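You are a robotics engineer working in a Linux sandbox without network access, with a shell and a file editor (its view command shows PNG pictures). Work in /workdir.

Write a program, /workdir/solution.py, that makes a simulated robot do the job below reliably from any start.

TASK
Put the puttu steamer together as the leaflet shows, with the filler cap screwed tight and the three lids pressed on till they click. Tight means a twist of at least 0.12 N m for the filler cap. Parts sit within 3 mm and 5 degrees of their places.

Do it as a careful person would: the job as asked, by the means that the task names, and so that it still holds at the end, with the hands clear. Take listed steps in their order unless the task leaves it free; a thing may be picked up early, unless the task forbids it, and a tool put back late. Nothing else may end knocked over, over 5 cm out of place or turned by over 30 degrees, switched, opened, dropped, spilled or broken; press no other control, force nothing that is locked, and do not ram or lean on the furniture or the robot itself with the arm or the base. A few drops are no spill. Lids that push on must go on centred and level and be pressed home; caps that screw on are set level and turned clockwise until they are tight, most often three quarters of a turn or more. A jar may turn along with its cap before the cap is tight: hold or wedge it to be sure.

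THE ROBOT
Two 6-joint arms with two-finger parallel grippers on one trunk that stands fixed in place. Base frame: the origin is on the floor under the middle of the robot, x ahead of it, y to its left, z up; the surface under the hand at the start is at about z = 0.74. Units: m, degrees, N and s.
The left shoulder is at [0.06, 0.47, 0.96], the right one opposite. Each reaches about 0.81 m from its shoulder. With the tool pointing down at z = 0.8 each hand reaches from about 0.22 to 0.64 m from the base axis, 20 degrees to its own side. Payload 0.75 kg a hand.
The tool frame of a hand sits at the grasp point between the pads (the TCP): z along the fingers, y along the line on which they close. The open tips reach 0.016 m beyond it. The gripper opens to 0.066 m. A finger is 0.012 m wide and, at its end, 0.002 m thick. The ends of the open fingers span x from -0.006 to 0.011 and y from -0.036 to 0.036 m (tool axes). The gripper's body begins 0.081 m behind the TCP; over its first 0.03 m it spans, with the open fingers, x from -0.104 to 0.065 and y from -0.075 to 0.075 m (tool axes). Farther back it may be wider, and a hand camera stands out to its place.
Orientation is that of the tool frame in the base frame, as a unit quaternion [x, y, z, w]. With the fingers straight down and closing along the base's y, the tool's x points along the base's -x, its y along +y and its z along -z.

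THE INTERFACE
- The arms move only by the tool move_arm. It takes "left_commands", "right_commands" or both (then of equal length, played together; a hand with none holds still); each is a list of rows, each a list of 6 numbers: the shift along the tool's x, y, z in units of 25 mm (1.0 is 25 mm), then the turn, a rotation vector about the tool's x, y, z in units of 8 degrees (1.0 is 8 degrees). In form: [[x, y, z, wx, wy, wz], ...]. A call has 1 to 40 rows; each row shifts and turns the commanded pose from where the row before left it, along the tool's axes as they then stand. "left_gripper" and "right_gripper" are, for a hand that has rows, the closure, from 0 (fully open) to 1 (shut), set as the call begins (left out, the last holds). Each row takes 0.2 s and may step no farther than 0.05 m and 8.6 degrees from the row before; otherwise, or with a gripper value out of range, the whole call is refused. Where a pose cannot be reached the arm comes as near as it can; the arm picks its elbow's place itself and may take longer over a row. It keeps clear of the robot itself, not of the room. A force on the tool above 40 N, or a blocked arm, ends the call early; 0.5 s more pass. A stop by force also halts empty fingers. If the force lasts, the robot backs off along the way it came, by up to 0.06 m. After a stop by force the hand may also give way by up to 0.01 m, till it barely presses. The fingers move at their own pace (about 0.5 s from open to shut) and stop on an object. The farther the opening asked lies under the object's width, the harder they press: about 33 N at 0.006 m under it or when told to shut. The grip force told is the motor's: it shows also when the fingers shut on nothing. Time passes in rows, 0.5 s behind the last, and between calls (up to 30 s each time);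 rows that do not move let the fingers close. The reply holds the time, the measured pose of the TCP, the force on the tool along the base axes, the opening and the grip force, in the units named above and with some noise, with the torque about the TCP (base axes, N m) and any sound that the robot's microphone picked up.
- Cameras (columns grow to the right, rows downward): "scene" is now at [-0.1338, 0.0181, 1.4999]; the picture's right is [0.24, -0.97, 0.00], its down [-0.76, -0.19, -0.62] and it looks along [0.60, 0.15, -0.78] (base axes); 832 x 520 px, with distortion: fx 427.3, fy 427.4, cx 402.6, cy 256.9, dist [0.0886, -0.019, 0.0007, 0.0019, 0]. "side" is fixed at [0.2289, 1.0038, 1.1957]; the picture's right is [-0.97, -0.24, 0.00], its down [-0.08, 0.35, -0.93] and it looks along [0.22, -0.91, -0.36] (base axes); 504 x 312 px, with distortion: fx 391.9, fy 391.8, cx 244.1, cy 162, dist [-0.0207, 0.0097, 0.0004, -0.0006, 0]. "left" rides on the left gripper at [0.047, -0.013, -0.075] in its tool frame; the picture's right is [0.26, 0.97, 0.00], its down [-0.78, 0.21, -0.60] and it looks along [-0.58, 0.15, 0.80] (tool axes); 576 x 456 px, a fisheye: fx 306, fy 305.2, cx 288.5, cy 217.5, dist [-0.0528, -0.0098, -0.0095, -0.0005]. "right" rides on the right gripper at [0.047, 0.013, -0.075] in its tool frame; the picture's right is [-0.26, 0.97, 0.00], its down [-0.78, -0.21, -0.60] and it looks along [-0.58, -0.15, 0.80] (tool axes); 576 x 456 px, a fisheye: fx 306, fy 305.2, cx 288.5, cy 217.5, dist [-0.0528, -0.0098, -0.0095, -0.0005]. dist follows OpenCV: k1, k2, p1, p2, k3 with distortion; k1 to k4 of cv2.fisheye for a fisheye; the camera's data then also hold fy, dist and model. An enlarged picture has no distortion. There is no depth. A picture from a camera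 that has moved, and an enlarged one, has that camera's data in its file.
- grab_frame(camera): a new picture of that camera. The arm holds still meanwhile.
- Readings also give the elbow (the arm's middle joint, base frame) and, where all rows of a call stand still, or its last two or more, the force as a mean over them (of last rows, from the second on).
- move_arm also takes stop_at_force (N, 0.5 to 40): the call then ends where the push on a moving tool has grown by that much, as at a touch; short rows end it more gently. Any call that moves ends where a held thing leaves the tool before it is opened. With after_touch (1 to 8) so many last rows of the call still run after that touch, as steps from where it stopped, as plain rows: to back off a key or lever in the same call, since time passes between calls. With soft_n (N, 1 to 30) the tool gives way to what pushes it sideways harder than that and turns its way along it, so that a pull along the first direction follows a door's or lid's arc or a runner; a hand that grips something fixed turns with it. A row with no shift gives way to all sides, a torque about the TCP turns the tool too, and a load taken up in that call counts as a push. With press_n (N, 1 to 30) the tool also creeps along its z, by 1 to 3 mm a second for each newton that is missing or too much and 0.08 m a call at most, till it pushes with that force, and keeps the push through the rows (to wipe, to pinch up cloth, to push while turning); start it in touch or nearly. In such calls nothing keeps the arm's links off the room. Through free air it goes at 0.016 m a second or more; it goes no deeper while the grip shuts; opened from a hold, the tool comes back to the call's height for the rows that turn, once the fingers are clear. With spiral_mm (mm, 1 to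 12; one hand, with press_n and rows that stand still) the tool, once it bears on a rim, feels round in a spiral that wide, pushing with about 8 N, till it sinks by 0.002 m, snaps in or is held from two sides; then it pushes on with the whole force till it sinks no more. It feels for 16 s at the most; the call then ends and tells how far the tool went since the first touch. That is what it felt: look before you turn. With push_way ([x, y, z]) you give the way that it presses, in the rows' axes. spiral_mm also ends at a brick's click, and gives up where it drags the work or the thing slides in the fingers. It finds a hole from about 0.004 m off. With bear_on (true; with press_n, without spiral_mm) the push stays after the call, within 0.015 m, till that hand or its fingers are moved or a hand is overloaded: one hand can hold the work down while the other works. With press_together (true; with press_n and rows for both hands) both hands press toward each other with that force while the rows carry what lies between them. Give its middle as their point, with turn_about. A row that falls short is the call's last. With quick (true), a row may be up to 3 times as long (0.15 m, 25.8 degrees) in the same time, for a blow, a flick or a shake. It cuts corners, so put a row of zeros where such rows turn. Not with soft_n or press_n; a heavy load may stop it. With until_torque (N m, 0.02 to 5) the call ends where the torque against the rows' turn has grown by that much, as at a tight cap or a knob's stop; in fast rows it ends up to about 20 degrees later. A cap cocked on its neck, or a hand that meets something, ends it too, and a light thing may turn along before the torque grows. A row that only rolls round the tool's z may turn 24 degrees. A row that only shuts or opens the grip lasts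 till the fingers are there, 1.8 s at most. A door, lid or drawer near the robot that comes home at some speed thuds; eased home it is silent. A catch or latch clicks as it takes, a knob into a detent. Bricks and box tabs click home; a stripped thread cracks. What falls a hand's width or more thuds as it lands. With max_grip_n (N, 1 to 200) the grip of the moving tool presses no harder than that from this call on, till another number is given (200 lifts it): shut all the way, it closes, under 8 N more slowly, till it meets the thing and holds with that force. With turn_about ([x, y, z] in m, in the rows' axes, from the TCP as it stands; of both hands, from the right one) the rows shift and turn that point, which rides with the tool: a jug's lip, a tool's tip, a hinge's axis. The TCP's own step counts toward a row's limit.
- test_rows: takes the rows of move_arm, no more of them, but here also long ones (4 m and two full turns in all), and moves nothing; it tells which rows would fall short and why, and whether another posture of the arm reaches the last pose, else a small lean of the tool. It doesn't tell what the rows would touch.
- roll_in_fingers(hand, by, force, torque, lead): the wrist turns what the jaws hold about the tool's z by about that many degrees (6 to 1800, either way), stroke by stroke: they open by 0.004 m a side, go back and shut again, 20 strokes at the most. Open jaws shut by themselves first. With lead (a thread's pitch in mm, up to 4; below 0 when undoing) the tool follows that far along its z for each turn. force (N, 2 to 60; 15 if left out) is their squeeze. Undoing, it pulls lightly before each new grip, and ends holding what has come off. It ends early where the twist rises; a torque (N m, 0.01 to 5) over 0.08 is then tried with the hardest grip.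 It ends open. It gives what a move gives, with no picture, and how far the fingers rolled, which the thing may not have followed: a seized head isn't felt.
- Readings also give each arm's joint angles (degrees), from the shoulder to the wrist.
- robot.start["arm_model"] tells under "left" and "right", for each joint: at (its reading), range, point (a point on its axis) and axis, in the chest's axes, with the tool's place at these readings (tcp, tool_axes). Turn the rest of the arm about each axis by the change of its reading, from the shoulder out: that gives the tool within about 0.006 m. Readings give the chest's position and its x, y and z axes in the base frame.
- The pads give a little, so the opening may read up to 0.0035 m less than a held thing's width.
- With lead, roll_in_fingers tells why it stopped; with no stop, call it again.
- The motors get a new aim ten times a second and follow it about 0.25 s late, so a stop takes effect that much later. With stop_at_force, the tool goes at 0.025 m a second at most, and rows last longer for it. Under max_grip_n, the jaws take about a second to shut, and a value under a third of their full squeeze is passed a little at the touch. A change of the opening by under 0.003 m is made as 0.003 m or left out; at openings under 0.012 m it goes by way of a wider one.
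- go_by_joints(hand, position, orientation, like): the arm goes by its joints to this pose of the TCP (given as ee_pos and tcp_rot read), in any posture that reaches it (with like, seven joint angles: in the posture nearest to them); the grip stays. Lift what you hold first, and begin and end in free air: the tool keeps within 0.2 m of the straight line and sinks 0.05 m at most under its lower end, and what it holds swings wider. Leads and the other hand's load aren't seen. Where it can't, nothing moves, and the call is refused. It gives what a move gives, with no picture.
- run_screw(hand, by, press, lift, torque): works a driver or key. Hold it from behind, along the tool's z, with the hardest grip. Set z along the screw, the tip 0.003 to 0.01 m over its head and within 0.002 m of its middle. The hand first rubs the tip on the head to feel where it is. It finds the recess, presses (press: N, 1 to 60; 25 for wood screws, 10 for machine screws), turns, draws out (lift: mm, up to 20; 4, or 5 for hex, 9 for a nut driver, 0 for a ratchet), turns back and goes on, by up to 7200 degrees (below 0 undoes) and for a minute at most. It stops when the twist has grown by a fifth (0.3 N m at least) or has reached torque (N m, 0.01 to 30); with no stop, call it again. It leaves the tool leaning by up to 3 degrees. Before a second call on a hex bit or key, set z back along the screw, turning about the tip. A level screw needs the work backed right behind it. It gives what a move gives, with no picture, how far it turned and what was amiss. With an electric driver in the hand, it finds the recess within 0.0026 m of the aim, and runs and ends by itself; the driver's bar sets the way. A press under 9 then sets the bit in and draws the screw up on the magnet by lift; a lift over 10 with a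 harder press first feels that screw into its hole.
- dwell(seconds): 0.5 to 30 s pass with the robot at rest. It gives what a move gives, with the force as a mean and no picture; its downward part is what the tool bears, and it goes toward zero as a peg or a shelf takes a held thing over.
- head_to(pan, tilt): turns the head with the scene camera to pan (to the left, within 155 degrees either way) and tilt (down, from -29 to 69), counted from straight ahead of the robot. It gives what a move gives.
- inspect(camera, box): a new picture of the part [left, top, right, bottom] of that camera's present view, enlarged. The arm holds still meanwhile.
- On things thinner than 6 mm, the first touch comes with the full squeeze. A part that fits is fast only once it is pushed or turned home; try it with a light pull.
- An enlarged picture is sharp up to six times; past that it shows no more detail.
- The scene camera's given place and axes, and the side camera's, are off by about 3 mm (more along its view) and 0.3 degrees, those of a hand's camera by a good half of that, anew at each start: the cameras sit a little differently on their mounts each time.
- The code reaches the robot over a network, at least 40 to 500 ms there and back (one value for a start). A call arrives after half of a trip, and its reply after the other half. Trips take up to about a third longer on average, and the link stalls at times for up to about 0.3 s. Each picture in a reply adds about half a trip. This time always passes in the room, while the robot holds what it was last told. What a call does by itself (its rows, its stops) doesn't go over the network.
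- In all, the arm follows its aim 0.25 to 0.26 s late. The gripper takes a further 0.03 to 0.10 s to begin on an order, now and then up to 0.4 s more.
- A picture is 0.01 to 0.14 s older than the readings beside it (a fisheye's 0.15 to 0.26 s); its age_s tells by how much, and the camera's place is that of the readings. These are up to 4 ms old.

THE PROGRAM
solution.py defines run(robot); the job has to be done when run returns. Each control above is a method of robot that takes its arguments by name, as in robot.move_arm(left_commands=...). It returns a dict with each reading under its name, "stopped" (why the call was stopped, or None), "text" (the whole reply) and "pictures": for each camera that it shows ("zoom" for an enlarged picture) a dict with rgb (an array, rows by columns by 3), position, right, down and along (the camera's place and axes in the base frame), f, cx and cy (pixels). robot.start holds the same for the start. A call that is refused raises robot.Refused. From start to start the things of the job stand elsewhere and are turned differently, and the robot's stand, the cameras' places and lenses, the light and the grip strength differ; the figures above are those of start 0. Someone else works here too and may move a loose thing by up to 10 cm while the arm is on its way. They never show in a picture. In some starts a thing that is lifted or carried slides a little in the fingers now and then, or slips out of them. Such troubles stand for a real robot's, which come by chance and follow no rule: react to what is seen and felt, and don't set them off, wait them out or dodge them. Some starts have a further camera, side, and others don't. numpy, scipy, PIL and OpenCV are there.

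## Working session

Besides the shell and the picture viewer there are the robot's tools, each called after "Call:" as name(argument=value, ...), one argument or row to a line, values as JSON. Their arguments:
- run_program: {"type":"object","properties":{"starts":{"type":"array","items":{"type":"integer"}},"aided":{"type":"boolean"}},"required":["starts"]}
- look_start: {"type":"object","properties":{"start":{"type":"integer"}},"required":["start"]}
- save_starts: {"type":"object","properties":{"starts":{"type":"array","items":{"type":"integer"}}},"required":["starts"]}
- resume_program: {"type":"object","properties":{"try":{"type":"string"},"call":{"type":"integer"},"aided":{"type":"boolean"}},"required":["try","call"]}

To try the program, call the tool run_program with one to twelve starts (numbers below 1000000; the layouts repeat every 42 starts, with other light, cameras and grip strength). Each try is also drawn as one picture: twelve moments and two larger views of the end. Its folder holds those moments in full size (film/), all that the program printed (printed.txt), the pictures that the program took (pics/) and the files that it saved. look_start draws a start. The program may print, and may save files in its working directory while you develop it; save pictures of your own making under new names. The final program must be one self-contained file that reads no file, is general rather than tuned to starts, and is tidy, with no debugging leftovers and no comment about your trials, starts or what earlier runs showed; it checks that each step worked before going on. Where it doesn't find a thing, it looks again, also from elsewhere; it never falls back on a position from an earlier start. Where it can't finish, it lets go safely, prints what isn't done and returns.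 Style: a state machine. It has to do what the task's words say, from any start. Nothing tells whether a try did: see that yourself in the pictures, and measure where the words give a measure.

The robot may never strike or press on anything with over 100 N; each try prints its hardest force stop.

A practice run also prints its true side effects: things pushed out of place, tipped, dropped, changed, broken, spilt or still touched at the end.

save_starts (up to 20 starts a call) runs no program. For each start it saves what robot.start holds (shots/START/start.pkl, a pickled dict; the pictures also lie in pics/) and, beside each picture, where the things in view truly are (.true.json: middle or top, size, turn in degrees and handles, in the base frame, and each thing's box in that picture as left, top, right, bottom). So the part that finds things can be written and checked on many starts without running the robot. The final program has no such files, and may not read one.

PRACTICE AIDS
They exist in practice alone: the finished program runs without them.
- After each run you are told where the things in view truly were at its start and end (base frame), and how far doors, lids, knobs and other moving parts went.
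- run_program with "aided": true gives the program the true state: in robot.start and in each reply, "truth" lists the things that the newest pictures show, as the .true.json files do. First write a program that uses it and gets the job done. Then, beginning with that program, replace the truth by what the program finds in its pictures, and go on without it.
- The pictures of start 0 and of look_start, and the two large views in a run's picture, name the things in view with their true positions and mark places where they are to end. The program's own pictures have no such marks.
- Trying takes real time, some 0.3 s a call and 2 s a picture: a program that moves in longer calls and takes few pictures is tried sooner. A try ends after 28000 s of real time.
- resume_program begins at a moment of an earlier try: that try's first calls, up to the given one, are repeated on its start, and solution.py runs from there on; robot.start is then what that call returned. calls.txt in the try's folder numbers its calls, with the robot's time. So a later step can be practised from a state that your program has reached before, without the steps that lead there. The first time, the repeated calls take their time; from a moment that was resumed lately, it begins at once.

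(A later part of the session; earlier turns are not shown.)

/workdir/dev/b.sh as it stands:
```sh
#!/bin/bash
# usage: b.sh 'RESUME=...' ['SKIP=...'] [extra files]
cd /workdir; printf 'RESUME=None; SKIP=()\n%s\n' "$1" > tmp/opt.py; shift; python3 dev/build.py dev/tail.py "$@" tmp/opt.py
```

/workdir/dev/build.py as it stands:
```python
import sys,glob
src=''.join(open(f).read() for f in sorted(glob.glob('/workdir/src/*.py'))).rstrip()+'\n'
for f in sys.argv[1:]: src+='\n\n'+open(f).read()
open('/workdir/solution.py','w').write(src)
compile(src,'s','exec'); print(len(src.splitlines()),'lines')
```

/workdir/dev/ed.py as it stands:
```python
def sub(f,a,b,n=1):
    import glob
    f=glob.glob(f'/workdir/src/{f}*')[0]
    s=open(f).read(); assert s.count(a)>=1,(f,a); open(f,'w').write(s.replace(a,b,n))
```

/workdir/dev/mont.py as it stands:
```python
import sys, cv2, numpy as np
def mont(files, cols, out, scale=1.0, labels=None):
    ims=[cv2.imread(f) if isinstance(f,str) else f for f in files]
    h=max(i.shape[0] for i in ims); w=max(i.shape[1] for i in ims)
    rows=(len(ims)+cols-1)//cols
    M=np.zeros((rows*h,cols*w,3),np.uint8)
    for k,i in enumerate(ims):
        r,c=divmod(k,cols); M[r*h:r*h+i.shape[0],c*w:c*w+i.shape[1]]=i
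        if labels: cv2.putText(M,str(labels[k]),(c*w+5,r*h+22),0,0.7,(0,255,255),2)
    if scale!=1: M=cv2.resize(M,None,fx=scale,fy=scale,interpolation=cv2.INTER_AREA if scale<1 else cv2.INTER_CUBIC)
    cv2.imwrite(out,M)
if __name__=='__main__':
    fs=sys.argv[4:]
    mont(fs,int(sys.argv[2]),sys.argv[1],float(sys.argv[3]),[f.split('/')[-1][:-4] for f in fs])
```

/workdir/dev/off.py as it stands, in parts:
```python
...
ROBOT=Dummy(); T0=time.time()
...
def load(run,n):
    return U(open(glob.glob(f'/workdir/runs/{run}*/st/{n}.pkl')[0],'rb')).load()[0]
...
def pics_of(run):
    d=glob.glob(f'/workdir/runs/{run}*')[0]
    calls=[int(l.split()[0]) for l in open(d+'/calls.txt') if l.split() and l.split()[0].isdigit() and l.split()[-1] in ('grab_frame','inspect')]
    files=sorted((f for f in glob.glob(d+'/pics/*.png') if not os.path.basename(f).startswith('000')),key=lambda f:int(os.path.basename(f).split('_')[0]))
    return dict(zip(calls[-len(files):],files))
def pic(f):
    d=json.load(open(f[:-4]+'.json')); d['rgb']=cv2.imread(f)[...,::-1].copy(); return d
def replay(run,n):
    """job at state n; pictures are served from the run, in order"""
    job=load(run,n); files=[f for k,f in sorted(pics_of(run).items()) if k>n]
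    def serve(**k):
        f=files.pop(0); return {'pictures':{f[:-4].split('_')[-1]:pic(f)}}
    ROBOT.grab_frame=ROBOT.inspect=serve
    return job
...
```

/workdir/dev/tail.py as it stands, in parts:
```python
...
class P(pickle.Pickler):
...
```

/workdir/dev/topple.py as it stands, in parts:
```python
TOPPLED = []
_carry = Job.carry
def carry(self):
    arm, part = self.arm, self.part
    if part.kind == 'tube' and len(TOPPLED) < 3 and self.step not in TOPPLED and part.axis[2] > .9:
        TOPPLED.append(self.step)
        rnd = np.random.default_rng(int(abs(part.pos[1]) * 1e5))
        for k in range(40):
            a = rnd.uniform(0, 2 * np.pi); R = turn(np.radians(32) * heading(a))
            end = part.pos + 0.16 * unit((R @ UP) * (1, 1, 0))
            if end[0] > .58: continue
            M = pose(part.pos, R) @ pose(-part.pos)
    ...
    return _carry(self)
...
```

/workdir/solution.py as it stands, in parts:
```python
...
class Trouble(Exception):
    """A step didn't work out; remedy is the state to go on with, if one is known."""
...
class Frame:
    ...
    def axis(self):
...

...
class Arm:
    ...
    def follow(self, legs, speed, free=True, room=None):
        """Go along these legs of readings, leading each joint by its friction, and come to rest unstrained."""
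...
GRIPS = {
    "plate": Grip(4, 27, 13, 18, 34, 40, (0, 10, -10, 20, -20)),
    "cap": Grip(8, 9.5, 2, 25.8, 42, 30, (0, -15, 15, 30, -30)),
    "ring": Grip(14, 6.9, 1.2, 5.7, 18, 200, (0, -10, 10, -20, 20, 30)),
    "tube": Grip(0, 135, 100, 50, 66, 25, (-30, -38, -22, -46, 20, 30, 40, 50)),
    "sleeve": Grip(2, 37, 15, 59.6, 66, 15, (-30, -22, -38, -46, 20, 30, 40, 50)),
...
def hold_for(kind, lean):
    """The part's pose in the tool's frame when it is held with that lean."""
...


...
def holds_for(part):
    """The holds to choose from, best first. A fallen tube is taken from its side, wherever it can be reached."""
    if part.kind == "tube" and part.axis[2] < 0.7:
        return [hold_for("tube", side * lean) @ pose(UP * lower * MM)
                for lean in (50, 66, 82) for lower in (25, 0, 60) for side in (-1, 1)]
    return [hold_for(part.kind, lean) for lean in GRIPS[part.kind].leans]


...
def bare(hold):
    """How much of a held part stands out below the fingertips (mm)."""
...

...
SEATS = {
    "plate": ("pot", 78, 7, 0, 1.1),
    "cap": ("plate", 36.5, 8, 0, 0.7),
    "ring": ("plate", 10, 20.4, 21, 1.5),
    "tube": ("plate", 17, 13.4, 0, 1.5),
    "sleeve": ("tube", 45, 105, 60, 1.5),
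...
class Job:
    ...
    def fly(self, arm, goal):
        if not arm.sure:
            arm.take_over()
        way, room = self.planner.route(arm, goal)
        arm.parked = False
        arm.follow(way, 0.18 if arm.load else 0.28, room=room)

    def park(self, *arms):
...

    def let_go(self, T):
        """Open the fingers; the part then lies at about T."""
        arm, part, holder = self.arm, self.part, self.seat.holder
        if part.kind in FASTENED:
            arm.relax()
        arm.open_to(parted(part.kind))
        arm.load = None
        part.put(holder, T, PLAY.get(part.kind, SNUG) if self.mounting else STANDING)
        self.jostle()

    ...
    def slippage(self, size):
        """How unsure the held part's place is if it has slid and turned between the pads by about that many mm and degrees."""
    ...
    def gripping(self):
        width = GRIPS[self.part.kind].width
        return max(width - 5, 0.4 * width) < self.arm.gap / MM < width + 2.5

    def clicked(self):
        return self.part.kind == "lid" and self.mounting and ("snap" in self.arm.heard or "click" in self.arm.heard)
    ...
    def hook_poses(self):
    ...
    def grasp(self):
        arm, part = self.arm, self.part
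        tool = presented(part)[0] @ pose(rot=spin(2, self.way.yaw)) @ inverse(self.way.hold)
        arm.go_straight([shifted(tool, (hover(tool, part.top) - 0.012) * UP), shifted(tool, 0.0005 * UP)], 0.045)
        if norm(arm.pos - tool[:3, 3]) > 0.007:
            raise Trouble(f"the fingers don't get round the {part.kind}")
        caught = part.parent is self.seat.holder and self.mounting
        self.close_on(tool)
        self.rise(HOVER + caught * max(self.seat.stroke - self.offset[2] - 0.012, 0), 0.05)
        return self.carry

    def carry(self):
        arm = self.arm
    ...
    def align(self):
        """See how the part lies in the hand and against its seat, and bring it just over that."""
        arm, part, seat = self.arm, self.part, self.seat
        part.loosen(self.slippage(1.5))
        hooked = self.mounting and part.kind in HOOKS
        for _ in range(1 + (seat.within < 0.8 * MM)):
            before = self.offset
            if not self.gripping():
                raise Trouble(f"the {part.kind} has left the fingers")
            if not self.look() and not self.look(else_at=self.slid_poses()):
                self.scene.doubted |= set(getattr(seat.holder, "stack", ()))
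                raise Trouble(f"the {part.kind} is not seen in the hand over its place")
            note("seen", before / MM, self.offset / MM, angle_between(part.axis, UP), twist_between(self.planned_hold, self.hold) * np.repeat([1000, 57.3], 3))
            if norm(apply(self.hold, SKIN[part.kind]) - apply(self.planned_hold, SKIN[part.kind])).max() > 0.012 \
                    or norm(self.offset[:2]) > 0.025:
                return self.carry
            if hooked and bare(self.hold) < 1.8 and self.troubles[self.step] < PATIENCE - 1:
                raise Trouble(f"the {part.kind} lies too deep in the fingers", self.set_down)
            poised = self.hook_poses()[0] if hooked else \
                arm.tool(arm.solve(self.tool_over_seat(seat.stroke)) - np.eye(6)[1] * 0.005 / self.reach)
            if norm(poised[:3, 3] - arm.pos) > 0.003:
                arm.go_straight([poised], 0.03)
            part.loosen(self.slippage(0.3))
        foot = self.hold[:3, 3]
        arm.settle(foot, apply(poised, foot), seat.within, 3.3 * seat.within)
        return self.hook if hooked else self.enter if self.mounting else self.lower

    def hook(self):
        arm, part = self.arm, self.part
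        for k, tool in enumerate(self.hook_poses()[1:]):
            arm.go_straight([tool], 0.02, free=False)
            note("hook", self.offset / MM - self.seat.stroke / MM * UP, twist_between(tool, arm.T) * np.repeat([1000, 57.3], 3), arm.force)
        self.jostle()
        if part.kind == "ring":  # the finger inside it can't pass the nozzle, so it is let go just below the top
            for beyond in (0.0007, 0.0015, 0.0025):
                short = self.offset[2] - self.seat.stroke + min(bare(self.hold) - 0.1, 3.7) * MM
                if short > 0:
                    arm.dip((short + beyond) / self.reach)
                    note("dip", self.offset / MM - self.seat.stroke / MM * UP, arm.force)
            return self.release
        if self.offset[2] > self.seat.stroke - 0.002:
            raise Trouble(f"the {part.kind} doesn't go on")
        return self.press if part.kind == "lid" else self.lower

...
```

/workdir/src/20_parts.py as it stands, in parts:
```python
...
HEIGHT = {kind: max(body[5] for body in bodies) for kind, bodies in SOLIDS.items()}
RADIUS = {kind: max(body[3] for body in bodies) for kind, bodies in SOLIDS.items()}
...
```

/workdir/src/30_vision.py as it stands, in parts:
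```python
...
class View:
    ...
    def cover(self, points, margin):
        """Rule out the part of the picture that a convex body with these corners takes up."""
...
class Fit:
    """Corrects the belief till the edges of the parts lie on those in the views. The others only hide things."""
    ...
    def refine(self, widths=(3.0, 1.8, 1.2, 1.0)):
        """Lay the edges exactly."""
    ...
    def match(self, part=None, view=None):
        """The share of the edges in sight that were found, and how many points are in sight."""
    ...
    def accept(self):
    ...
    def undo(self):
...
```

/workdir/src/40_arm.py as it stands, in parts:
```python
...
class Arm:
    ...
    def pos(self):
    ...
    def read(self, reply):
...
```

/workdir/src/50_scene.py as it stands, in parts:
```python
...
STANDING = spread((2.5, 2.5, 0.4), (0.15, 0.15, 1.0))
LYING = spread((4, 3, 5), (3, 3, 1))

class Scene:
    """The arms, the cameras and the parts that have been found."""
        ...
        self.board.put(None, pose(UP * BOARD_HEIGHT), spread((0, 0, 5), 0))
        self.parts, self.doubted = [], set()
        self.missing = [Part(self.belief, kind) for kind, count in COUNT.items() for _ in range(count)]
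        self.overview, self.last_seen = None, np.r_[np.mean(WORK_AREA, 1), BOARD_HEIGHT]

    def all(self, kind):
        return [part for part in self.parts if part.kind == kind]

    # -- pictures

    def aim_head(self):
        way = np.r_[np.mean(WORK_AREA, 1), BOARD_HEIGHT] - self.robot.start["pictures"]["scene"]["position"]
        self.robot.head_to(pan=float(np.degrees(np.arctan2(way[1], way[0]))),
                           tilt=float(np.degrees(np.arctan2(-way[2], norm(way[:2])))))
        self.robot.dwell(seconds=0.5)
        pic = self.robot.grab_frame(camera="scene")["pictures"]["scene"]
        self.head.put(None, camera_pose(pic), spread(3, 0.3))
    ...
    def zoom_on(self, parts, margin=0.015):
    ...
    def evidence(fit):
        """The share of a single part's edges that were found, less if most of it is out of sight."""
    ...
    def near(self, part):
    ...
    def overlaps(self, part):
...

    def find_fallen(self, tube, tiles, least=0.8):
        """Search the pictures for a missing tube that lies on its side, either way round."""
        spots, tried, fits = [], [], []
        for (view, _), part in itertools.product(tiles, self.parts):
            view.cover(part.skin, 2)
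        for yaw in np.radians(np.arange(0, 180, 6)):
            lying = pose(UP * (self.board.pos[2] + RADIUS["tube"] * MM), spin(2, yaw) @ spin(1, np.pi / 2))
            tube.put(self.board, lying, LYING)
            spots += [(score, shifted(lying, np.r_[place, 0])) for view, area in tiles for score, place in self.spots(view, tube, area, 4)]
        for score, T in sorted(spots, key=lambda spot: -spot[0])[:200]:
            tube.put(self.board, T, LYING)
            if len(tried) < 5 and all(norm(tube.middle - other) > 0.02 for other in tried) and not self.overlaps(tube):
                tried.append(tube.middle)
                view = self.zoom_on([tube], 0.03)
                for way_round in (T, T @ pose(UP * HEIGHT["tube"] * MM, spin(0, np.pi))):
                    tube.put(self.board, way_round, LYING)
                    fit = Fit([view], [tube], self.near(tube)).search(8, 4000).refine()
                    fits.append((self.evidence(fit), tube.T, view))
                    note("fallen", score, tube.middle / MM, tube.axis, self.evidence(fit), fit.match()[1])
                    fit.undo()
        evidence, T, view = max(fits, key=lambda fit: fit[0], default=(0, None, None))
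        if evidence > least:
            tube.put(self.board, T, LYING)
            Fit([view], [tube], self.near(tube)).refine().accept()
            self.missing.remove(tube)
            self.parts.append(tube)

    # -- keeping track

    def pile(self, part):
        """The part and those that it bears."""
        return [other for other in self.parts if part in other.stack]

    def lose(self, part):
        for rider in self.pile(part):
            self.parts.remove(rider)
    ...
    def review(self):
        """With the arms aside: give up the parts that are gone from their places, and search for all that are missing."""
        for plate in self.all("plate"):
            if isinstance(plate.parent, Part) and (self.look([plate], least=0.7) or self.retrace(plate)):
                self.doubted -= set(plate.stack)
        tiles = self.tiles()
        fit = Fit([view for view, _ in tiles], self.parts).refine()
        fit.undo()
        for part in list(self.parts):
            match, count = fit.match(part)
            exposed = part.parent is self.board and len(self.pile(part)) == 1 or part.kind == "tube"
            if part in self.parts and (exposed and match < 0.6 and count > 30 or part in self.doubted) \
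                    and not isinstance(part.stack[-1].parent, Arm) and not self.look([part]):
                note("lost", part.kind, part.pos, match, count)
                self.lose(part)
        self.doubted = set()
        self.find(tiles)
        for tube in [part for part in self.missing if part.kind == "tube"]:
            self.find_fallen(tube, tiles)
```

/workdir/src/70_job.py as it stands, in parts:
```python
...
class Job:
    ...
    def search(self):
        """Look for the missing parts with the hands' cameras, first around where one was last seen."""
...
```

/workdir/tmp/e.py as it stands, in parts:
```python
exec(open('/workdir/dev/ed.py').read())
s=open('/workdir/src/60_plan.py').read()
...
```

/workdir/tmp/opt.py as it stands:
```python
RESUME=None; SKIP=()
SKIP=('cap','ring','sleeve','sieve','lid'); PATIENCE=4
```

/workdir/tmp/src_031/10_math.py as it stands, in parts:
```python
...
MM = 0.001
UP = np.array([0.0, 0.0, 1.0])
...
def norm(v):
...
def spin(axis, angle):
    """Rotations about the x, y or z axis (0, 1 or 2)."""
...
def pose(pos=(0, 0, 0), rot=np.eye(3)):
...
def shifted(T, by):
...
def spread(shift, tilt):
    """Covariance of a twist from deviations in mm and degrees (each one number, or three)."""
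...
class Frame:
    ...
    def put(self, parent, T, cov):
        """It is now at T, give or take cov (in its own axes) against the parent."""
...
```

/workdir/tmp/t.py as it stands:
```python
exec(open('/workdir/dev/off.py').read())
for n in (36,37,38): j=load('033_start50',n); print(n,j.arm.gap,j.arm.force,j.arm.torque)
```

View /workdir/tmp/m.png

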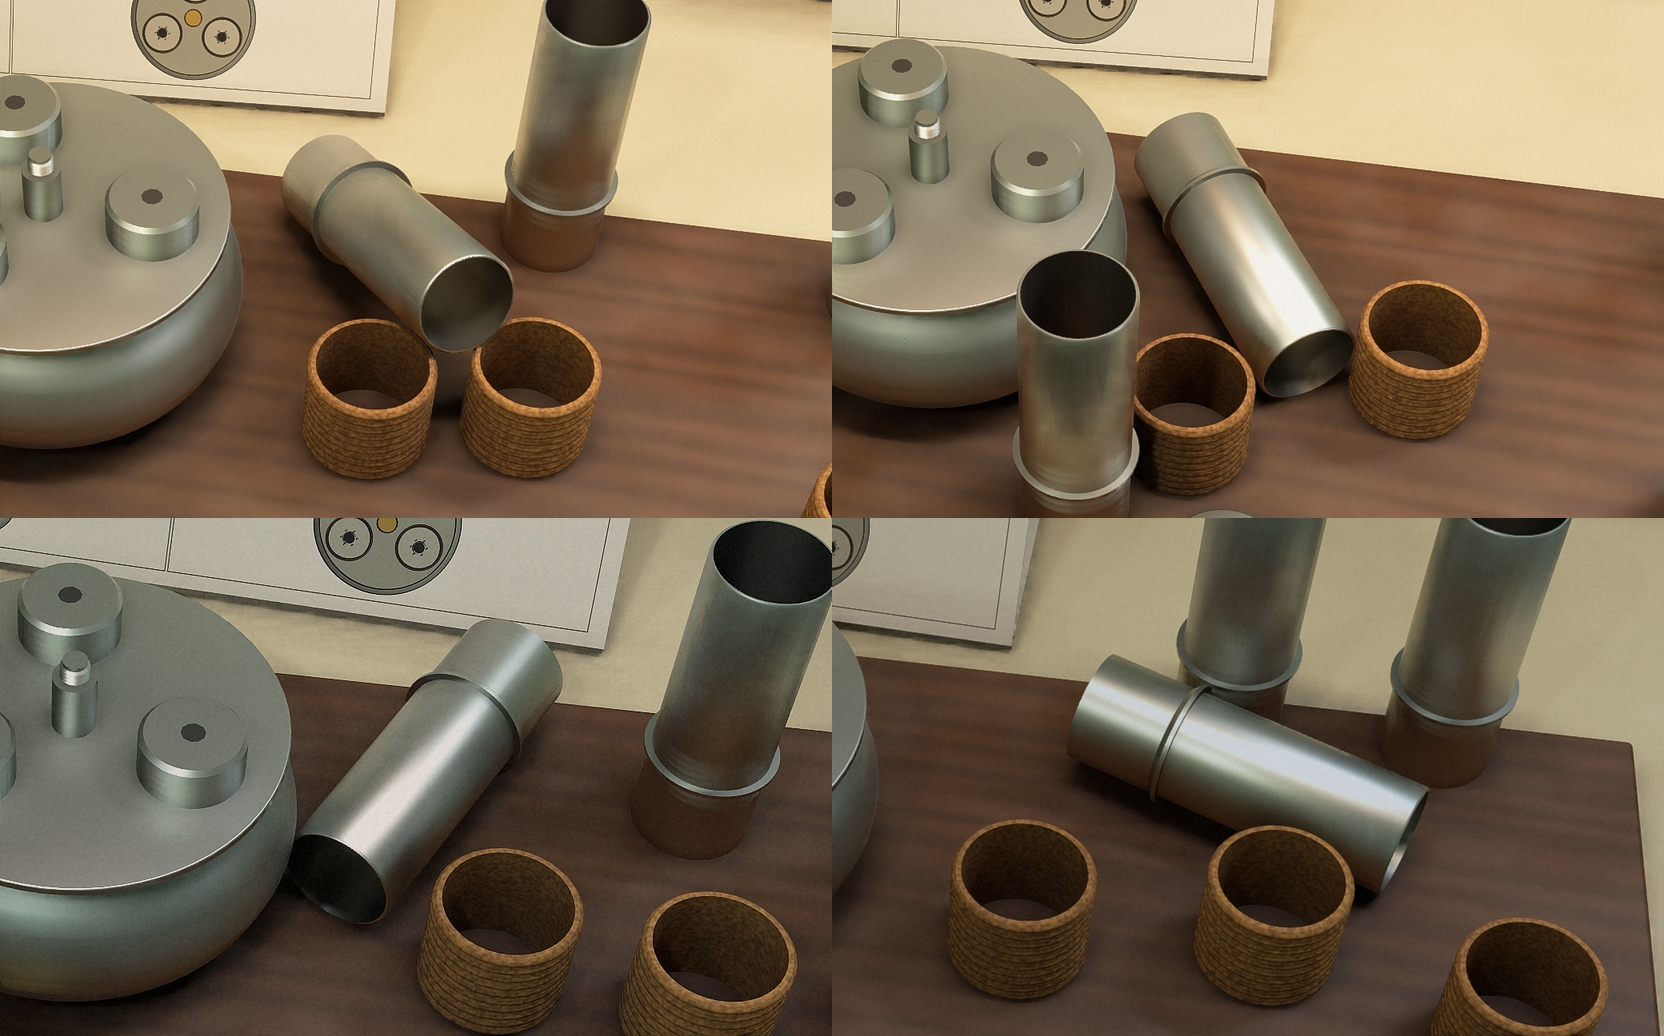

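```bash
cd /workdir; python3 - <<'E'
import re,glob
f='/workdir/src/50_scene.py'; s=open(f).read()
a=s.index('    def find_fallen'); b=s.index('    # -- keeping track')
s=s[:a]+'''    def find_fallen(self, part, tiles, least=0.8):
        """Search the pictures for a missing part that lies on its side, perhaps with one end on something."""
        spots, tried, fits = [], [], []
        for (view, _), other in itertools.product(tiles, self.parts):
            view.cover(other.skin, 2)
        for yaw in np.radians(np.arange(0, 180, 6)):
            lying = pose(UP * (self.board.pos[2] + RADIUS[part.kind] * MM), spin(2, yaw) @ spin(1, np.pi / 2))
            part.put(self.board, lying, LYING)
            spots += [(score, shifted(lying, np.r_[place, 0]), view) for view, area in tiles for score, place in self.spots(view, part, area, 4)]
        for score, T, view in sorted(spots, key=lambda spot: -spot[0])[:500]:
            part.put(self.board, T, LYING)
            if len(tried) < 10 and all(norm(part.middle - other) > 0.02 for other in tried) and not self.overlaps(part) \\
                    and min(norm(part.middle - arm.shoulder) for arm in self.arms) < 0.75:
                tried.append(part.middle)
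                for way_round in (T, T @ pose(UP * HEIGHT[part.kind] * MM, spin(0, np.pi))):
                    part.put(self.board, way_round, 16 * LYING)
                    fit = Fit([view], [part], self.near(part)).search(10, 6000).refine()
                    fits.append((self.evidence(fit), part.T))
                    note("fallen", score, part.middle / MM, part.axis, self.evidence(fit), fit.match()[1])
                    fit.undo()
        for _, T in sorted(fits, key=lambda fit: -fit[0])[:3]:
            part.put(self.board, T, 4 * LYING)
            fit = Fit([self.zoom_on([part], 0.03)], [part], self.near(part)).search(10, 6000).refine()
            note("fallen!", part.middle / MM, part.axis, self.evidence(fit), fit.match()[1])
            if self.evidence(fit) > least:
                fit.accept()
                self.missing.remove(part)
                return self.parts.append(part)
            fit.undo()

'''+s[b:]
s=s.replace('LYING = spread((4, 3, 5), (3, 3, 1))','LYING = spread(2.5, (2, 2.5, 0))')
s=s.replace('''        for tube in [part for part in self.missing if part.kind == "tube"]:
            self.find_fallen(tube, tiles)
''','''        for part in [part for part in self.missing if part.kind in ("tube", "sleeve")]:
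            self.find_fallen(part, tiles)
''')
open(f,'w').write(s)
E
cat > dev/fallen.py <<'E'
exec(open('/workdir/dev/off.py').read())
for run,n,z in (('033_start1',59,68),('033_start1',145,156),('033_start47',63,73),('033_start53',66,80)):
    job=replay(run,n); sc=job.scene; P=pics_of(run); t0=time.time()
    j2=load(run,min(int(f.split('/')[-1][:-4]) for f in glob.glob(f'/workdir/runs/{run}/st/*.pkl') if int(f.split('/')[-1][:-4])>z)); 
    for a,b in zip(sc.arms,j2.scene.arms): a.q,a.gap=b.q,b.gap
    ff=Scene.find_fallen
    def find_fallen(part,tiles):
        ROBOT.inspect=lambda **k:{'pictures':{'zoom':pic(P[z])}}
        ff(sc,part,tiles)
    sc.find_fallen=find_fallen
    _n=note
    def note(tag,*a):
        if tag.startswith('fallen') and (a[-2]>.6 or '!' in tag): print(' ',tag,*[round(x,2) if isinstance(x,float) else x for x in a])
    print(run,n); sc.review(); print('  missing',len(sc.missing),'%.0fs'%(time.time()-t0))
E
timeout 550 python3 dev/fallen.py
```

```text
033_start1 59
  fallen 0.57 [541.01   5.5  781.75] [0.67 0.74 0.04] 0.67 112
  fallen 0.57 [534.78  16.59 800.02] [-0.79 -0.5   0.34] 1.0 163
  fallen 0.52 [531.23  16.42 803.38] [-0.79 -0.5   0.34] 1.0 121
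  fallen 0.51 [218.42 303.14 800.57] [-0.06  0.99  0.12] 0.62 161
  fallen 0.51 [218.32  -6.4  801.74] [-0.06  0.99  0.12] 0.66 131
  fallen! [535.1   16.43 799.5 ] [-0.79 -0.5   0.34] 0.96 263
  missing 0 18s
033_start1 145
  fallen 0.61 [520.47  32.54 781.15] [0.84 0.54 0.06] 0.82 113
  fallen 0.61 [520.63  31.66 779.42] [-0.85 -0.53 -0.02] 0.97 132
  fallen 0.52 [477.49   6.02 779.83] [0.86 0.51 0.  ] 0.75 92
  fallen 0.52 [483.63  17.68 795.43] [-0.88 -0.38  0.3 ] 0.7 122
  fallen 0.51 [218.28 263.06 803.9 ] [-0.07  0.99  0.13] 0.6 165
  fallen 0.51 [220.47   0.37 802.94] [-0.07  0.99  0.13] 0.75 121
  fallen 0.51 [507.35  25.16 782.37] [ 0.88  0.47 -0.12] 0.75 104
  fallen 0.51 [517.76  31.53 782.49] [-0.85 -0.53 -0.02] 0.99 132
  fallen 0.51 [217.92 409.67 802.83] [-0.06  0.99  0.1 ] 0.63 157
  fallen! [519.9   31.31 779.94] [-0.85 -0.53 -0.02] 0.98 266
  missing 0 20s
033_start47 63
  fallen 0.68 [545.13 -32.68 775.18] [-0.9   0.43 -0.01] 0.98 162
  fallen 0.68 [541.33 -30.17 773.08] [ 0.91 -0.41 -0.04] 0.81 138
  fallen 0.49 [226.41  -3.02 785.14] [ 0.    1.   -0.03] 0.62 128
  fallen 0.48 [228.85  22.64 779.59] [ 0.01  1.   -0.06] 0.61 156
  fallen 0.48 [225.8   22.12 785.86] [-0.04 -0.99  0.11] 0.61 176
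  fallen 0.47 [239.    95.44 756.99] [ 0.09  0.97 -0.22] 0.65 158
  fallen 0.46 [236.19  74.76 763.28] [ 0.07  0.98 -0.17] 0.62 160
  fallen 0.45 [683.01 226.78 780.17] [-0.23  0.97  0.13] 0.61 170
  fallen 0.43 [720.76 233.71 791.91] [-0.2   0.97  0.16] 0.71 165
  fallen! [544.18 -32.93 775.79] [-0.9   0.43 -0.01] 0.95 290
  missing 0 17s
033_start53 66
  fallen 0.55 [230.49 480.28 771.04] [ 0.02  1.   -0.07] 0.66 137
  fallen 0.54 [214.41 456.59 807.46] [-0.09  0.98  0.15] 0.61 155
  fallen 0.52 [546.33 -68.35 781.36] [0.36 0.93 0.03] 0.85 115
  fallen 0.52 [549.2  -69.08 778.12] [-0.37 -0.93 -0.02] 0.99 125
  fallen 0.5 [217.4   -2.9  807.64] [-0.09  0.98  0.17] 0.74 123
  fallen 0.47 [231.05 520.96 769.3 ] [ 0.01  1.   -0.04] 0.65 135
  fallen! [549.29 -69.21 777.69] [-0.37 -0.93 -0.03] 0.97 282
  missing 0 17s
```

```bash
cd /workdir; python3 - <<'E'
exec(open('/workdir/dev/ed.py').read())
sub('60','''A fallen tube is taken from its side, wherever it can be reached."""
    if part.kind == "tube" and part.axis[2] < 0.7:
        return [hold_for("tube", side * lean) @ pose(UP * lower * MM)
                for lean in (50, 66, 82) for lower in (25, 0, 60) for side in (-1, 1)]
''','''A fallen part is taken from its side, wherever it can be reached."""
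    if part.axis[2] < 0.7:
        return [hold_for(part.kind, side * lean) @ pose(UP * lower * HEIGHT[part.kind] * MM)
                for lean in (50, 66, 82) for lower in (0.16, 0, 0.4) for side in (-1, 1)]
''')
sub('70','''        arm.follow(way, 0.18 if arm.load else 0.28, room=room)
''','''        if not arm.load:
            return arm.follow(way, 0.28, room=room)
        for leg in way:
            arm.follow([leg], 0.18, room=room)
            self.mind_load()
''')
sub('70','''        width = GRIPS[self.part.kind].width
        return max(width - 5, 0.4 * width) < self.arm.gap / MM < width + 2.5
''','''        width = GRIPS[self.part.kind].width
        least = 9 if self.part.kind == "plate" else max(width - 5, 0.4 * width)
        return least < self.arm.gap / MM < width + 2.5
''')
sub('70','''    def let_go(self, T):''','''    def mind_load(self):
        """Notice if the part has gone, or if the fingers have slid from the plate's neck to its thread."""
        arm, part = self.arm, self.part
        if not self.gripping():
            raise Trouble(f"the {part.kind} has left the fingers")
        if part.kind == "plate" and arm.gap < 0.0135 and bare(self.hold) < 28:
            part.put(arm, shifted(part.T, (bare(self.hold) - 38) * MM * part.axis), self.slippage(3))
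            raise Trouble("the plate has slid down in the fingers")

    def let_go(self, T):''')
sub('70','''0), 0.05)
        return self.carry
''','''0), 0.05)
        self.mind_load()
        return self.carry
''')
sub('70','''            before = self.offset
            if not self.gripping():
                raise Trouble(f"the {part.kind} has left the fingers")
''','''            self.mind_load()
''')
sub('70','''note("seen", before / MM, self.offset''','''note("seen", self.offset''')
sub('70','''tool[:3, 3]) > 0.007:''','''tool[:3, 3]) > 0.009:''')
sub('70','''        for k, tool in enumerate(self.hook_poses()[1:]):''','''        for tool in self.hook_poses()[1:]:''')
E
cat >> dev/topple.py <<'E'
SEATS['tube'] = ('plate', 10, 20.4, 0, 1.5)
E
dev/b.sh "SKIP=('cap','ring','sleeve','sieve','lid',('tube',2)); PATIENCE=5" dev/topple.py; grep -n "def mind_load" -A3 solution.py | head -5
```

```text
2112 lines
1469:    def mind_load(self):
1470-        """Notice if the part has gone, or if the fingers have slid from the plate's neck to its thread."""
1471-        arm, part = self.arm, self.part
1472-        if not self.gripping():
```

```bash
cd /workdir; dev/b.sh "SKIP=('cap','ring','sleeve','sieve','lid'); PATIENCE=5" dev/topple.py
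```

```text
2112 lines
```

Call:
run_program(
  starts=[50,1,47,53,54,61],
)

```text
start 50: the program ran to its end; ended at 854 s after 392 calls; force stops 0; side effects: none; picture: runs/034_start50/film.png
truly, at the start (base frame, m): puttu pot middle [0.542, 0.228, 0.794], turned 90.0 degrees; nozzle plate middle [0.548, 0.44, 0.774], turned -169.0 degrees; sealing ring middle [0.394, 0.518, 0.755], turned 90.0 degrees; puttu tube middle [0.617, 0.068, 0.827], turned 90.0 degrees; coir sleeve middle [0.483, 0.087, 0.777], turned -4.0 degrees; stemmed sieve middle [0.617, 0.603, 0.814], turned 90.0 degrees; sealing ring middle [0.394, 0.428, 0.755], turned 90.0 degrees; puttu tube middle [0.578, -0.007, 0.827], turned 91.0 degrees; coir sleeve middle [0.507, -0.027, 0.777], turned 90.0 degrees; stemmed sieve middle [0.537, 0.603, 0.814], turned 90.0 degrees; sealing ring middle [0.4, 0.296, 0.755], turned -93.0 degrees; puttu tube middle [0.652, -0.163, 0.827], turned -57.0 degrees; coir sleeve middle [0.501, -0.15, 0.777], turned -146.0 degrees; stemmed sieve middle [0.417, 0.593, 0.814], turned -139.0 degrees; filler cap middle [0.343, 0.154, 0.759], turned 62.0 degrees; tube lid middle [0.372, 0.074, 0.765], turned 101.0 degrees
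truly, at the end (base frame, m): puttu pot middle [0.627, 0.232, 0.794], turned 113.0 degrees; nozzle plate middle [0.626, 0.234, 0.852], turned -161.0 degrees; sealing ring middle [0.394, 0.518, 0.755], turned 90.0 degrees; puttu tube middle [0.694, 0.405, 0.767], turned 0.0 degrees; coir sleeve middle [0.417, 0.105, 0.777], turned 14.0 degrees; stemmed sieve middle [0.617, 0.603, 0.814], turned 90.0 degrees; sealing ring middle [0.394, 0.428, 0.755], turned 90.0 degrees; puttu tube middle [0.661, 0.272, 0.915], turned -26.0 degrees; coir sleeve middle [0.507, -0.027, 0.777], turned 90.0 degrees; stemmed sieve middle [0.537, 0.603, 0.814], turned 90.0 degrees; sealing ring middle [0.4, 0.296, 0.755], turned -93.0 degrees; puttu tube middle [0.498, 0.468, 0.827], turned -172.0 degrees; coir sleeve middle [0.501, -0.15, 0.777], turned -146.0 degrees; stemmed sieve middle [0.417, 0.593, 0.814], turned -139.0 degrees; filler cap middle [0.343, 0.154, 0.759], turned 62.0 degrees; tube lid middle [0.369, 0.073, 0.765], turned 103.0 degrees
carry: toppled on purpose
grasp: the fingers don't get round the tube
align: the tube is not seen in the hand over its place
align: the tube is not seen in the hand over its place
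review: no free way for the left arm
review: no free way for the left arm
align: the tube is not seen in the hand over its place
Not done: tube 2, tube 3
todo [('tube', 1)] 2 wall 1242

start 1: the program ran to its end; ended at 653 s after 327 calls; force stops 1, the hardest at 40 N; side effects: none; picture: runs/034_start1/film.png
truly, at the start (base frame, m): puttu pot middle [0.492, 0.178, 0.794], turned 90.0 degrees; nozzle plate middle [0.498, 0.393, 0.774], turned 87.0 degrees; sealing ring middle [0.324, 0.481, 0.755], turned 113.0 degrees; puttu tube middle [0.611, 0.023, 0.827], turned 82.0 degrees; coir sleeve middle [0.457, 0.018, 0.777], turned 90.0 degrees; stemmed sieve middle [0.523, 0.554, 0.814], turned 96.0 degrees; sealing ring middle [0.344, 0.378, 0.755], turned 90.0 degrees; puttu tube middle [0.599, -0.062, 0.827], turned 90.0 degrees; coir sleeve middle [0.469, -0.056, 0.777], turned 87.0 degrees; stemmed sieve middle [0.454, 0.526, 0.814], turned 118.0 degrees; sealing ring middle [0.315, 0.29, 0.755], turned 8.0 degrees; puttu tube middle [0.578, -0.227, 0.827], turned -154.0 degrees; coir sleeve middle [0.415, -0.209, 0.777], turned -39.0 degrees; stemmed sieve middle [0.384, 0.564, 0.814], turned -169.0 degrees; filler cap middle [0.303, 0.165, 0.759], turned -95.0 degrees; tube lid middle [0.352, 0.018, 0.765], turned 90.0 degrees
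truly, at the end (base frame, m): puttu pot middle [0.492, 0.178, 0.794], turned 90.0 degrees; nozzle plate middle [0.493, 0.177, 0.852], turned 56.0 degrees; sealing ring middle [0.324, 0.481, 0.755], turned 113.0 degrees; puttu tube middle [0.541, 0.199, 0.915], turned 107.0 degrees; coir sleeve middle [0.457, 0.018, 0.777], turned 90.0 degrees; stemmed sieve middle [0.523, 0.554, 0.814], turned 96.0 degrees; sealing ring middle [0.344, 0.378, 0.755], turned 90.0 degrees; puttu tube middle [0.489, 0.125, 0.915], turned -130.0 degrees; coir sleeve middle [0.469, -0.056, 0.777], turned 87.0 degrees; stemmed sieve middle [0.454, 0.526, 0.814], turned 118.0 degrees; sealing ring middle [0.315, 0.29, 0.755], turned 8.0 degrees; puttu tube middle [0.451, 0.207, 0.915], turned 150.0 degrees; coir sleeve middle [0.415, -0.209, 0.777], turned -39.0 degrees; stemmed sieve middle [0.384, 0.564, 0.814], turned -169.0 degrees; filler cap middle [0.303, 0.165, 0.759], turned -95.0 degrees; tube lid middle [0.352, 0.018, 0.765], turned 90.0 degrees
grasp: the left arm was stopped: stopped in row 8 (left hand): the held thing left the tool; the commanded pose is now the measured one
carry: toppled on purpose
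grasp: the fingers don't get round the tube
grasp: the fingers don't get round the tube
approach: the tube is not where it was
grasp: the fingers don't get round the tube
grasp: the fingers don't get round the tube
carry: toppled on purpose
grasp: the right arm was stopped: stopped in row 4 (right hand): the force on the tool passed its limit at 40 N (the readings are from after the stop); the commanded pose is now the measured one
The steamer is put together.
todo [] 0 wall 985

start 47: the program ran to its end; ended at 523 s after 222 calls; force stops 1, the hardest at 40 N; side effects: pu tube on the floor; picture: runs/034_start47/film.png
truly, at the start (base frame, m): puttu pot middle [0.487, 0.11, 0.794], turned 92.0 degrees; nozzle plate middle [0.505, 0.328, 0.774], turned -73.0 degrees; sealing ring middle [0.383, 0.506, 0.755], turned -11.0 degrees; puttu tube middle [0.621, -0.053, 0.827], turned 5.0 degrees; coir sleeve middle [0.491, -0.057, 0.777], turned -43.0 degrees; stemmed sieve middle [0.55, 0.487, 0.814], turned 92.0 degrees; sealing ring middle [0.332, 0.305, 0.755], turned 92.0 degrees; puttu tube middle [0.562, -0.152, 0.827], turned 47.0 degrees; coir sleeve middle [0.449, -0.154, 0.777], turned -20.0 degrees; stemmed sieve middle [0.334, 0.393, 0.814], turned 179.0 degrees; sealing ring middle [0.299, 0.229, 0.755], turned 174.0 degrees; puttu tube middle [0.548, -0.263, 0.827], turned 48.0 degrees; coir sleeve middle [0.463, -0.241, 0.777], turned 92.0 degrees; stemmed sieve middle [0.309, 0.498, 0.814], turned 171.0 degrees; filler cap middle [0.362, 0.112, 0.759], turned 65.0 degrees; tube lid middle [0.318, -0.007, 0.765], turned -135.0 degrees
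truly, at the end (base frame, m): puttu pot middle [0.486, 0.11, 0.794], turned 92.0 degrees; nozzle plate middle [0.487, 0.11, 0.852], turned -79.0 degrees; sealing ring middle [0.383, 0.506, 0.755], turned -11.0 degrees; puttu tube middle [0.73, -1.454, 0.027], turned -98.0 degrees; coir sleeve middle [0.346, 0.058, 0.777], turned -25.0 degrees; stemmed sieve middle [0.55, 0.487, 0.814], turned 92.0 degrees; sealing ring middle [0.332, 0.305, 0.755], turned 92.0 degrees; puttu tube middle [0.538, 0.121, 0.915], turned 88.0 degrees; coir sleeve middle [0.449, -0.154, 0.777], turned -20.0 degrees; stemmed sieve middle [0.334, 0.393, 0.814], turned 179.0 degrees; sealing ring middle [0.299, 0.229, 0.755], turned 174.0 degrees; puttu tube middle [0.471, 0.061, 0.915], turned 17.0 degrees; coir sleeve middle [0.453, -0.241, 0.777], turned 93.0 degrees; stemmed sieve middle [0.309, 0.498, 0.814], turned 171.0 degrees; filler cap middle [0.362, 0.112, 0.759], turned 65.0 degrees; tube lid middle [0.318, -0.007, 0.765], turned -135.0 degrees
carry: toppled on purpose
carry: toppled on purpose
choose: no way to bring a tube to its place
carry: toppled on purpose
search: the right arm was stopped: stopped in row 11 (left hand): the force on the tool passed its limit at 40 N (the readings are from after the stop) (hand on the other arm); the commanded pose is now the measured one
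review: it found no way there; nothing moved
review: it found no way there; nothing moved
review: it found no way there; nothing moved
review: it found no way there; nothing moved
review: it found no way there; nothing moved
review: it found no way there; nothing moved
Not done: tube 3
todo [('tube', 2)] 1 wall 783

start 53: the program ran to its end; ended at 403 s after 200 calls; force stops 0; side effects: none; picture: runs/034_start53/film.png
truly, at the start (base frame, m): puttu pot middle [0.492, 0.178, 0.794], turned 90.0 degrees; nozzle plate middle [0.514, 0.412, 0.774], turned 171.0 degrees; sealing ring middle [0.327, 0.429, 0.755], turned 59.0 degrees; puttu tube middle [0.567, 0.018, 0.827], turned 90.0 degrees; coir sleeve middle [0.457, 0.018, 0.777], turned 90.0 degrees; stemmed sieve middle [0.59, 0.573, 0.814], turned -58.0 degrees; sealing ring middle [0.322, 0.291, 0.755], turned -14.0 degrees; puttu tube middle [0.608, -0.064, 0.827], turned 23.0 degrees; coir sleeve middle [0.479, -0.082, 0.777], turned 86.0 degrees; stemmed sieve middle [0.472, 0.573, 0.814], turned -31.0 degrees; sealing ring middle [0.339, 0.106, 0.755], turned -91.0 degrees; puttu tube middle [0.602, -0.16, 0.827], turned -51.0 degrees; coir sleeve middle [0.436, -0.186, 0.777], turned -11.0 degrees; stemmed sieve middle [0.376, 0.587, 0.814], turned 74.0 degrees; filler cap middle [0.321, 0.208, 0.759], turned -159.0 degrees; tube lid middle [0.352, 0.018, 0.765], turned 90.0 degrees
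truly, at the end (base frame, m): puttu pot middle [0.492, 0.178, 0.794], turned 90.0 degrees; nozzle plate middle [0.493, 0.177, 0.852], turned 168.0 degrees; sealing ring middle [0.327, 0.429, 0.755], turned 59.0 degrees; puttu tube middle [0.591, -0.082, 0.779], turned -30.0 degrees; coir sleeve middle [0.457, 0.018, 0.777], turned 90.0 degrees; stemmed sieve middle [0.59, 0.573, 0.814], turned -58.0 degrees; sealing ring middle [0.322, 0.291, 0.755], turned -14.0 degrees; puttu tube middle [0.542, 0.192, 0.915], turned 81.0 degrees; coir sleeve middle [0.474, -0.082, 0.777], turned 80.0 degrees; stemmed sieve middle [0.472, 0.573, 0.814], turned -31.0 degrees; sealing ring middle [0.339, 0.106, 0.755], turned -91.0 degrees; puttu tube middle [0.525, -0.174, 0.779], turned -113.0 degrees; coir sleeve middle [0.43, -0.192, 0.777], turned -9.0 degrees; stemmed sieve middle [0.376, 0.587, 0.814], turned 74.0 degrees; filler cap middle [0.321, 0.208, 0.759], turned -159.0 degrees; tube lid middle [0.352, 0.018, 0.765], turned 90.0 degrees
carry: toppled on purpose
carry: toppled on purpose
grasp: the fingers don't get round the tube
approach: the tube is not where it was
approach: the tube is not where it was
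approach: the tube is not where it was
grasp: the fingers don't get round the tube
Not done: tube 2, tube 3
todo [('tube', 1)] 2 wall 646

start 54: the program ran to its end; ended at 671 s after 258 calls; force stops 0; side effects: none; picture: runs/034_start54/film.png
truly, at the start (base frame, m): puttu pot middle [0.492, 0.178, 0.794], turned 90.0 degrees; nozzle plate middle [0.517, 0.396, 0.774], turned -75.0 degrees; sealing ring middle [0.344, 0.468, 0.755], turned 90.0 degrees; puttu tube middle [0.543, 0.017, 0.827], turned 93.0 degrees; coir sleeve middle [0.457, 0.018, 0.777], turned 90.0 degrees; stemmed sieve middle [0.543, 0.568, 0.814], turned -156.0 degrees; sealing ring middle [0.344, 0.378, 0.755], turned 90.0 degrees; puttu tube middle [0.559, -0.085, 0.827], turned 149.0 degrees; coir sleeve middle [0.438, -0.066, 0.777], turned -79.0 degrees; stemmed sieve middle [0.46, 0.569, 0.814], turned -49.0 degrees; sealing ring middle [0.33, 0.216, 0.755], turned -116.0 degrees; puttu tube middle [0.569, -0.189, 0.827], turned -171.0 degrees; coir sleeve middle [0.474, -0.18, 0.777], turned -148.0 degrees; stemmed sieve middle [0.387, 0.579, 0.814], turned 170.0 degrees; filler cap middle [0.317, 0.116, 0.759], turned 20.0 degrees; tube lid middle [0.337, 0.027, 0.765], turned -180.0 degrees
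truly, at the end (base frame, m): puttu pot middle [0.492, 0.178, 0.794], turned 90.0 degrees; nozzle plate middle [0.492, 0.178, 0.852], turned -72.0 degrees; sealing ring middle [0.344, 0.468, 0.755], turned 90.0 degrees; puttu tube middle [0.455, 0.212, 0.915], turned 88.0 degrees; coir sleeve middle [0.525, 0.434, 0.777], turned -95.0 degrees; stemmed sieve middle [0.543, 0.568, 0.814], turned -156.0 degrees; sealing ring middle [0.344, 0.378, 0.755], turned 90.0 degrees; puttu tube middle [0.541, 0.193, 0.915], turned -173.0 degrees; coir sleeve middle [0.409, -0.115, 0.777], turned -69.0 degrees; stemmed sieve middle [0.46, 0.569, 0.814], turned -49.0 degrees; sealing ring middle [0.33, 0.216, 0.755], turned -116.0 degrees; puttu tube middle [0.482, 0.126, 0.915], turned -178.0 degrees; coir sleeve middle [0.464, -0.181, 0.777], turned -147.0 degrees; stemmed sieve middle [0.387, 0.579, 0.814], turned 170.0 degrees; filler cap middle [0.317, 0.116, 0.759], turned 20.0 degrees; tube lid middle [0.337, 0.027, 0.765], turned -180.0 degrees
carry: toppled on purpose
carry: toppled on purpose
choose: no way to bring a tube to its place
The steamer is put together.
todo [] 0 wall 928

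start 61: the program ran to its end; ended at 588 s after 199 calls; force stops 0; side effects: none; picture: runs/034_start61/film.png
truly, at the start (base frame, m): puttu pot middle [0.477, 0.165, 0.794], turned 90.0 degrees; nozzle plate middle [0.504, 0.383, 0.774], turned -75.0 degrees; sealing ring middle [0.298, 0.509, 0.755], turned 172.0 degrees; puttu tube middle [0.551, 0.005, 0.827], turned 90.0 degrees; coir sleeve middle [0.441, 0.006, 0.777], turned 90.0 degrees; stemmed sieve middle [0.579, 0.557, 0.814], turned -128.0 degrees; sealing ring middle [0.306, 0.373, 0.755], turned -49.0 degrees; puttu tube middle [0.536, -0.07, 0.827], turned -92.0 degrees; coir sleeve middle [0.44, -0.089, 0.777], turned 90.0 degrees; stemmed sieve middle [0.476, 0.567, 0.814], turned -5.0 degrees; sealing ring middle [0.312, 0.241, 0.755], turned 40.0 degrees; puttu tube middle [0.534, -0.22, 0.827], turned -20.0 degrees; coir sleeve middle [0.425, -0.174, 0.777], turned 157.0 degrees; stemmed sieve middle [0.391, 0.557, 0.814], turned -109.0 degrees; filler cap middle [0.307, 0.078, 0.759], turned -120.0 degrees; tube lid middle [0.336, 0.006, 0.765], turned 90.0 degrees
truly, at the end (base frame, m): puttu pot middle [0.476, 0.165, 0.794], turned 89.0 degrees; nozzle plate middle [0.477, 0.164, 0.852], turned -74.0 degrees; sealing ring middle [0.298, 0.509, 0.755], turned 172.0 degrees; puttu tube middle [0.527, 0.177, 0.915], turned 105.0 degrees; coir sleeve middle [0.33, 0.148, 0.777], turned 77.0 degrees; stemmed sieve middle [0.579, 0.557, 0.814], turned -128.0 degrees; sealing ring middle [0.306, 0.373, 0.755], turned -49.0 degrees; puttu tube middle [0.463, -0.026, 0.779], turned 103.0 degrees; coir sleeve middle [0.419, -0.089, 0.777], turned 70.0 degrees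; stemmed sieve middle [0.476, 0.567, 0.814], turned -5.0 degrees; sealing ring middle [0.312, 0.241, 0.755], turned 40.0 degrees; puttu tube middle [0.464, 0.112, 0.915], turned 16.0 degrees; coir sleeve middle [0.425, -0.174, 0.777], turned 157.0 degrees; stemmed sieve middle [0.391, 0.557, 0.814], turned -109.0 degrees; filler cap middle [0.307, 0.078, 0.759], turned -120.0 degrees; tube lid middle [0.336, 0.006, 0.765], turned 90.0 degrees
carry: toppled on purpose
choose: no way to bring a tube to its place
choose: no way to bring a tube to its place
choose: no way to bring a tube to its place
choose: no way to bring a tube to its place
choose: no way to bring a tube to its place
choose: no way to bring a tube to its place
Not done: tube 3
todo [('tube', 2)] 1 wall 846
```

```bash
cd /workdir; cat > dev/sh.sh <<'E'
#!/bin/bash
# sh.sh RUN FROM TO [WIDTH] [EXCLUDE]
grep -v "${5:-followed\|settle\| pose \|confirm}" /workdir/runs/$1/log.txt | awk -v a=$2 -v b=$3 '$1>=a && $1<=b' | cut -c1-${4:-170}
E
chmod +x dev/sh.sh; n=$(grep "STOPPED" runs/034_start47/log.txt | awk '{print $1}'|head -1); dev/sh.sh 034_start47 $((n-26)) $((n+4)) 200 "settle\| pose \|confirm\|fallen"
```

```text
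 190  444.9 followed 0.28 True [-24.93  -5.45  94.18  -1.27  91.38 -61.63] [-0.02  0.35 -0.18  0.02  0.22 -0.18] [-94.72 -50.31  18.89  54.02  -8.83 -11.39] [-6.88 -3.66  1.37  3.93 -0.64 -0.83] [-0.3
 191  451.3 followed 0.28 True [-68.27  65.36  22.42  11.36  56.74 156.55] [ 0.22  1.28 -1.   -0.09  0.58  0.17] [-94.95  71.37 -71.98  14.38 -35.24  95.97] [ 0.   -0.04  0.53  0.08 -0.47 -0.14] [ 0.1
 192  451.3 look True 0 0.89/566 tube 0.77/81 u 2.9 low:
 192  451.3 state grasp [('tube', 2)] left cpu 121 wall 688
 193  455.4 followed 0.045 True [-68.22  66.21  31.43  13.35  47.21 153.29] [ 0.17  0.05  0.21 -0.13 -0.25  0.13] [ 0.28  2.13  8.01  1.9  -8.96 -3.09] [ 0.    0.16  0.35  0.13 -0.49 -0.19] [ 0.1  -0.
 196  460.1 grasp tube 0.0493 [-1.06  0.44 -0.41  0.2  -0.03  0.17]
 197  462.5 followed 0.05 True [-68.36  65.02  28.08  12.56  51.83 154.58] [ 0.01 -0.38 -0.05  0.21  0.16 -0.22] [ 0.   -1.16 -3.52 -1.12  4.5   1.71] [ 0.   -0.1  -0.5  -0.13  0.58  0.21] [-0.06 -2.5
 197  462.5 state carry [('tube', 2)] left cpu 121 wall 697
 198  464.7 followed 0.07 True [-64.09  48.31  85.34 168.43  21.54 -11.5 ] [  1.55  -1.4   12.12  84.47  14.99 -86.67] [   4.28  -17.09   57.21  156.08  -30.13 -166.31] [ 0.32  0.06  2.16  4.36  4.1  
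 200  467.9 HEARD heard: thud, thud
 200  467.9 TOPPLE 186.8984
 200  467.9 TROUBLE toppled on purpose
 200  467.9 state recover [('tube', 2)] left cpu 121 wall 703
 204  482.4 followed 0.07 True [-65.63  44.15  71.49  36.09   9.97 123.91] [  1.47  -8.21  22.19  19.89 -23.78 -22.89] [  0.    -5.36  -2.17 -53.66   3.32  54.05] [ 0.   -0.46 -0.28 -3.19  0.55  3.22]
 204  482.4 state review [('tube', 2)] left cpu 121 wall 713
 205  486.3 followed 0.28 True [25.8  -5.47 94.17 -2.81 91.74 59.77] [ 93.97 -78.02  90.08 -15.96  25.59 -95.46] [ 92.89 -57.83  44.86 -19.01  57.99 -87.02] [ 4.23 -1.74  2.25 -0.8   1.54 -4.13] [ 94.
 206  486.3 look True 0 0.92/516 plate 0.90/225 u 0.4 low:
 215  486.3 state search [('tube', 2)] left cpu 154 wall 779
 216  522.3 state recover [('tube', 2)] left cpu 154 wall 782
 216  522.3 state review [('tube', 2)] left cpu 154 wall 782
 217  522.3 TROUBLE it found no way there; nothing moved
 217  522.3 state recover [('tube', 2)] left cpu 154 wall 782
 217  522.3 state review [('tube', 2)] left cpu 154 wall 782
 218  522.3 TROUBLE it found no way there; nothing moved
 218  522.3 state recover [('tube', 2)] left cpu 154 wall 782
 218  522.3 state review [('tube', 2)] left cpu 154 wall 782
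 219  522.3 TROUBLE it found no way there; nothing moved
 219  522.3 state recover [('tube', 2)] left cpu 154 wall 782
 219  522.3 state review [('tube', 2)] left cpu 154 wall 782
 220  522.3 TROUBLE it found no way there; nothing moved
 220  522.3 state recover [('tube', 2)] left cpu 154 wall 783
 220  522.3 state review [('tube', 2)] left cpu 154 wall 783
```

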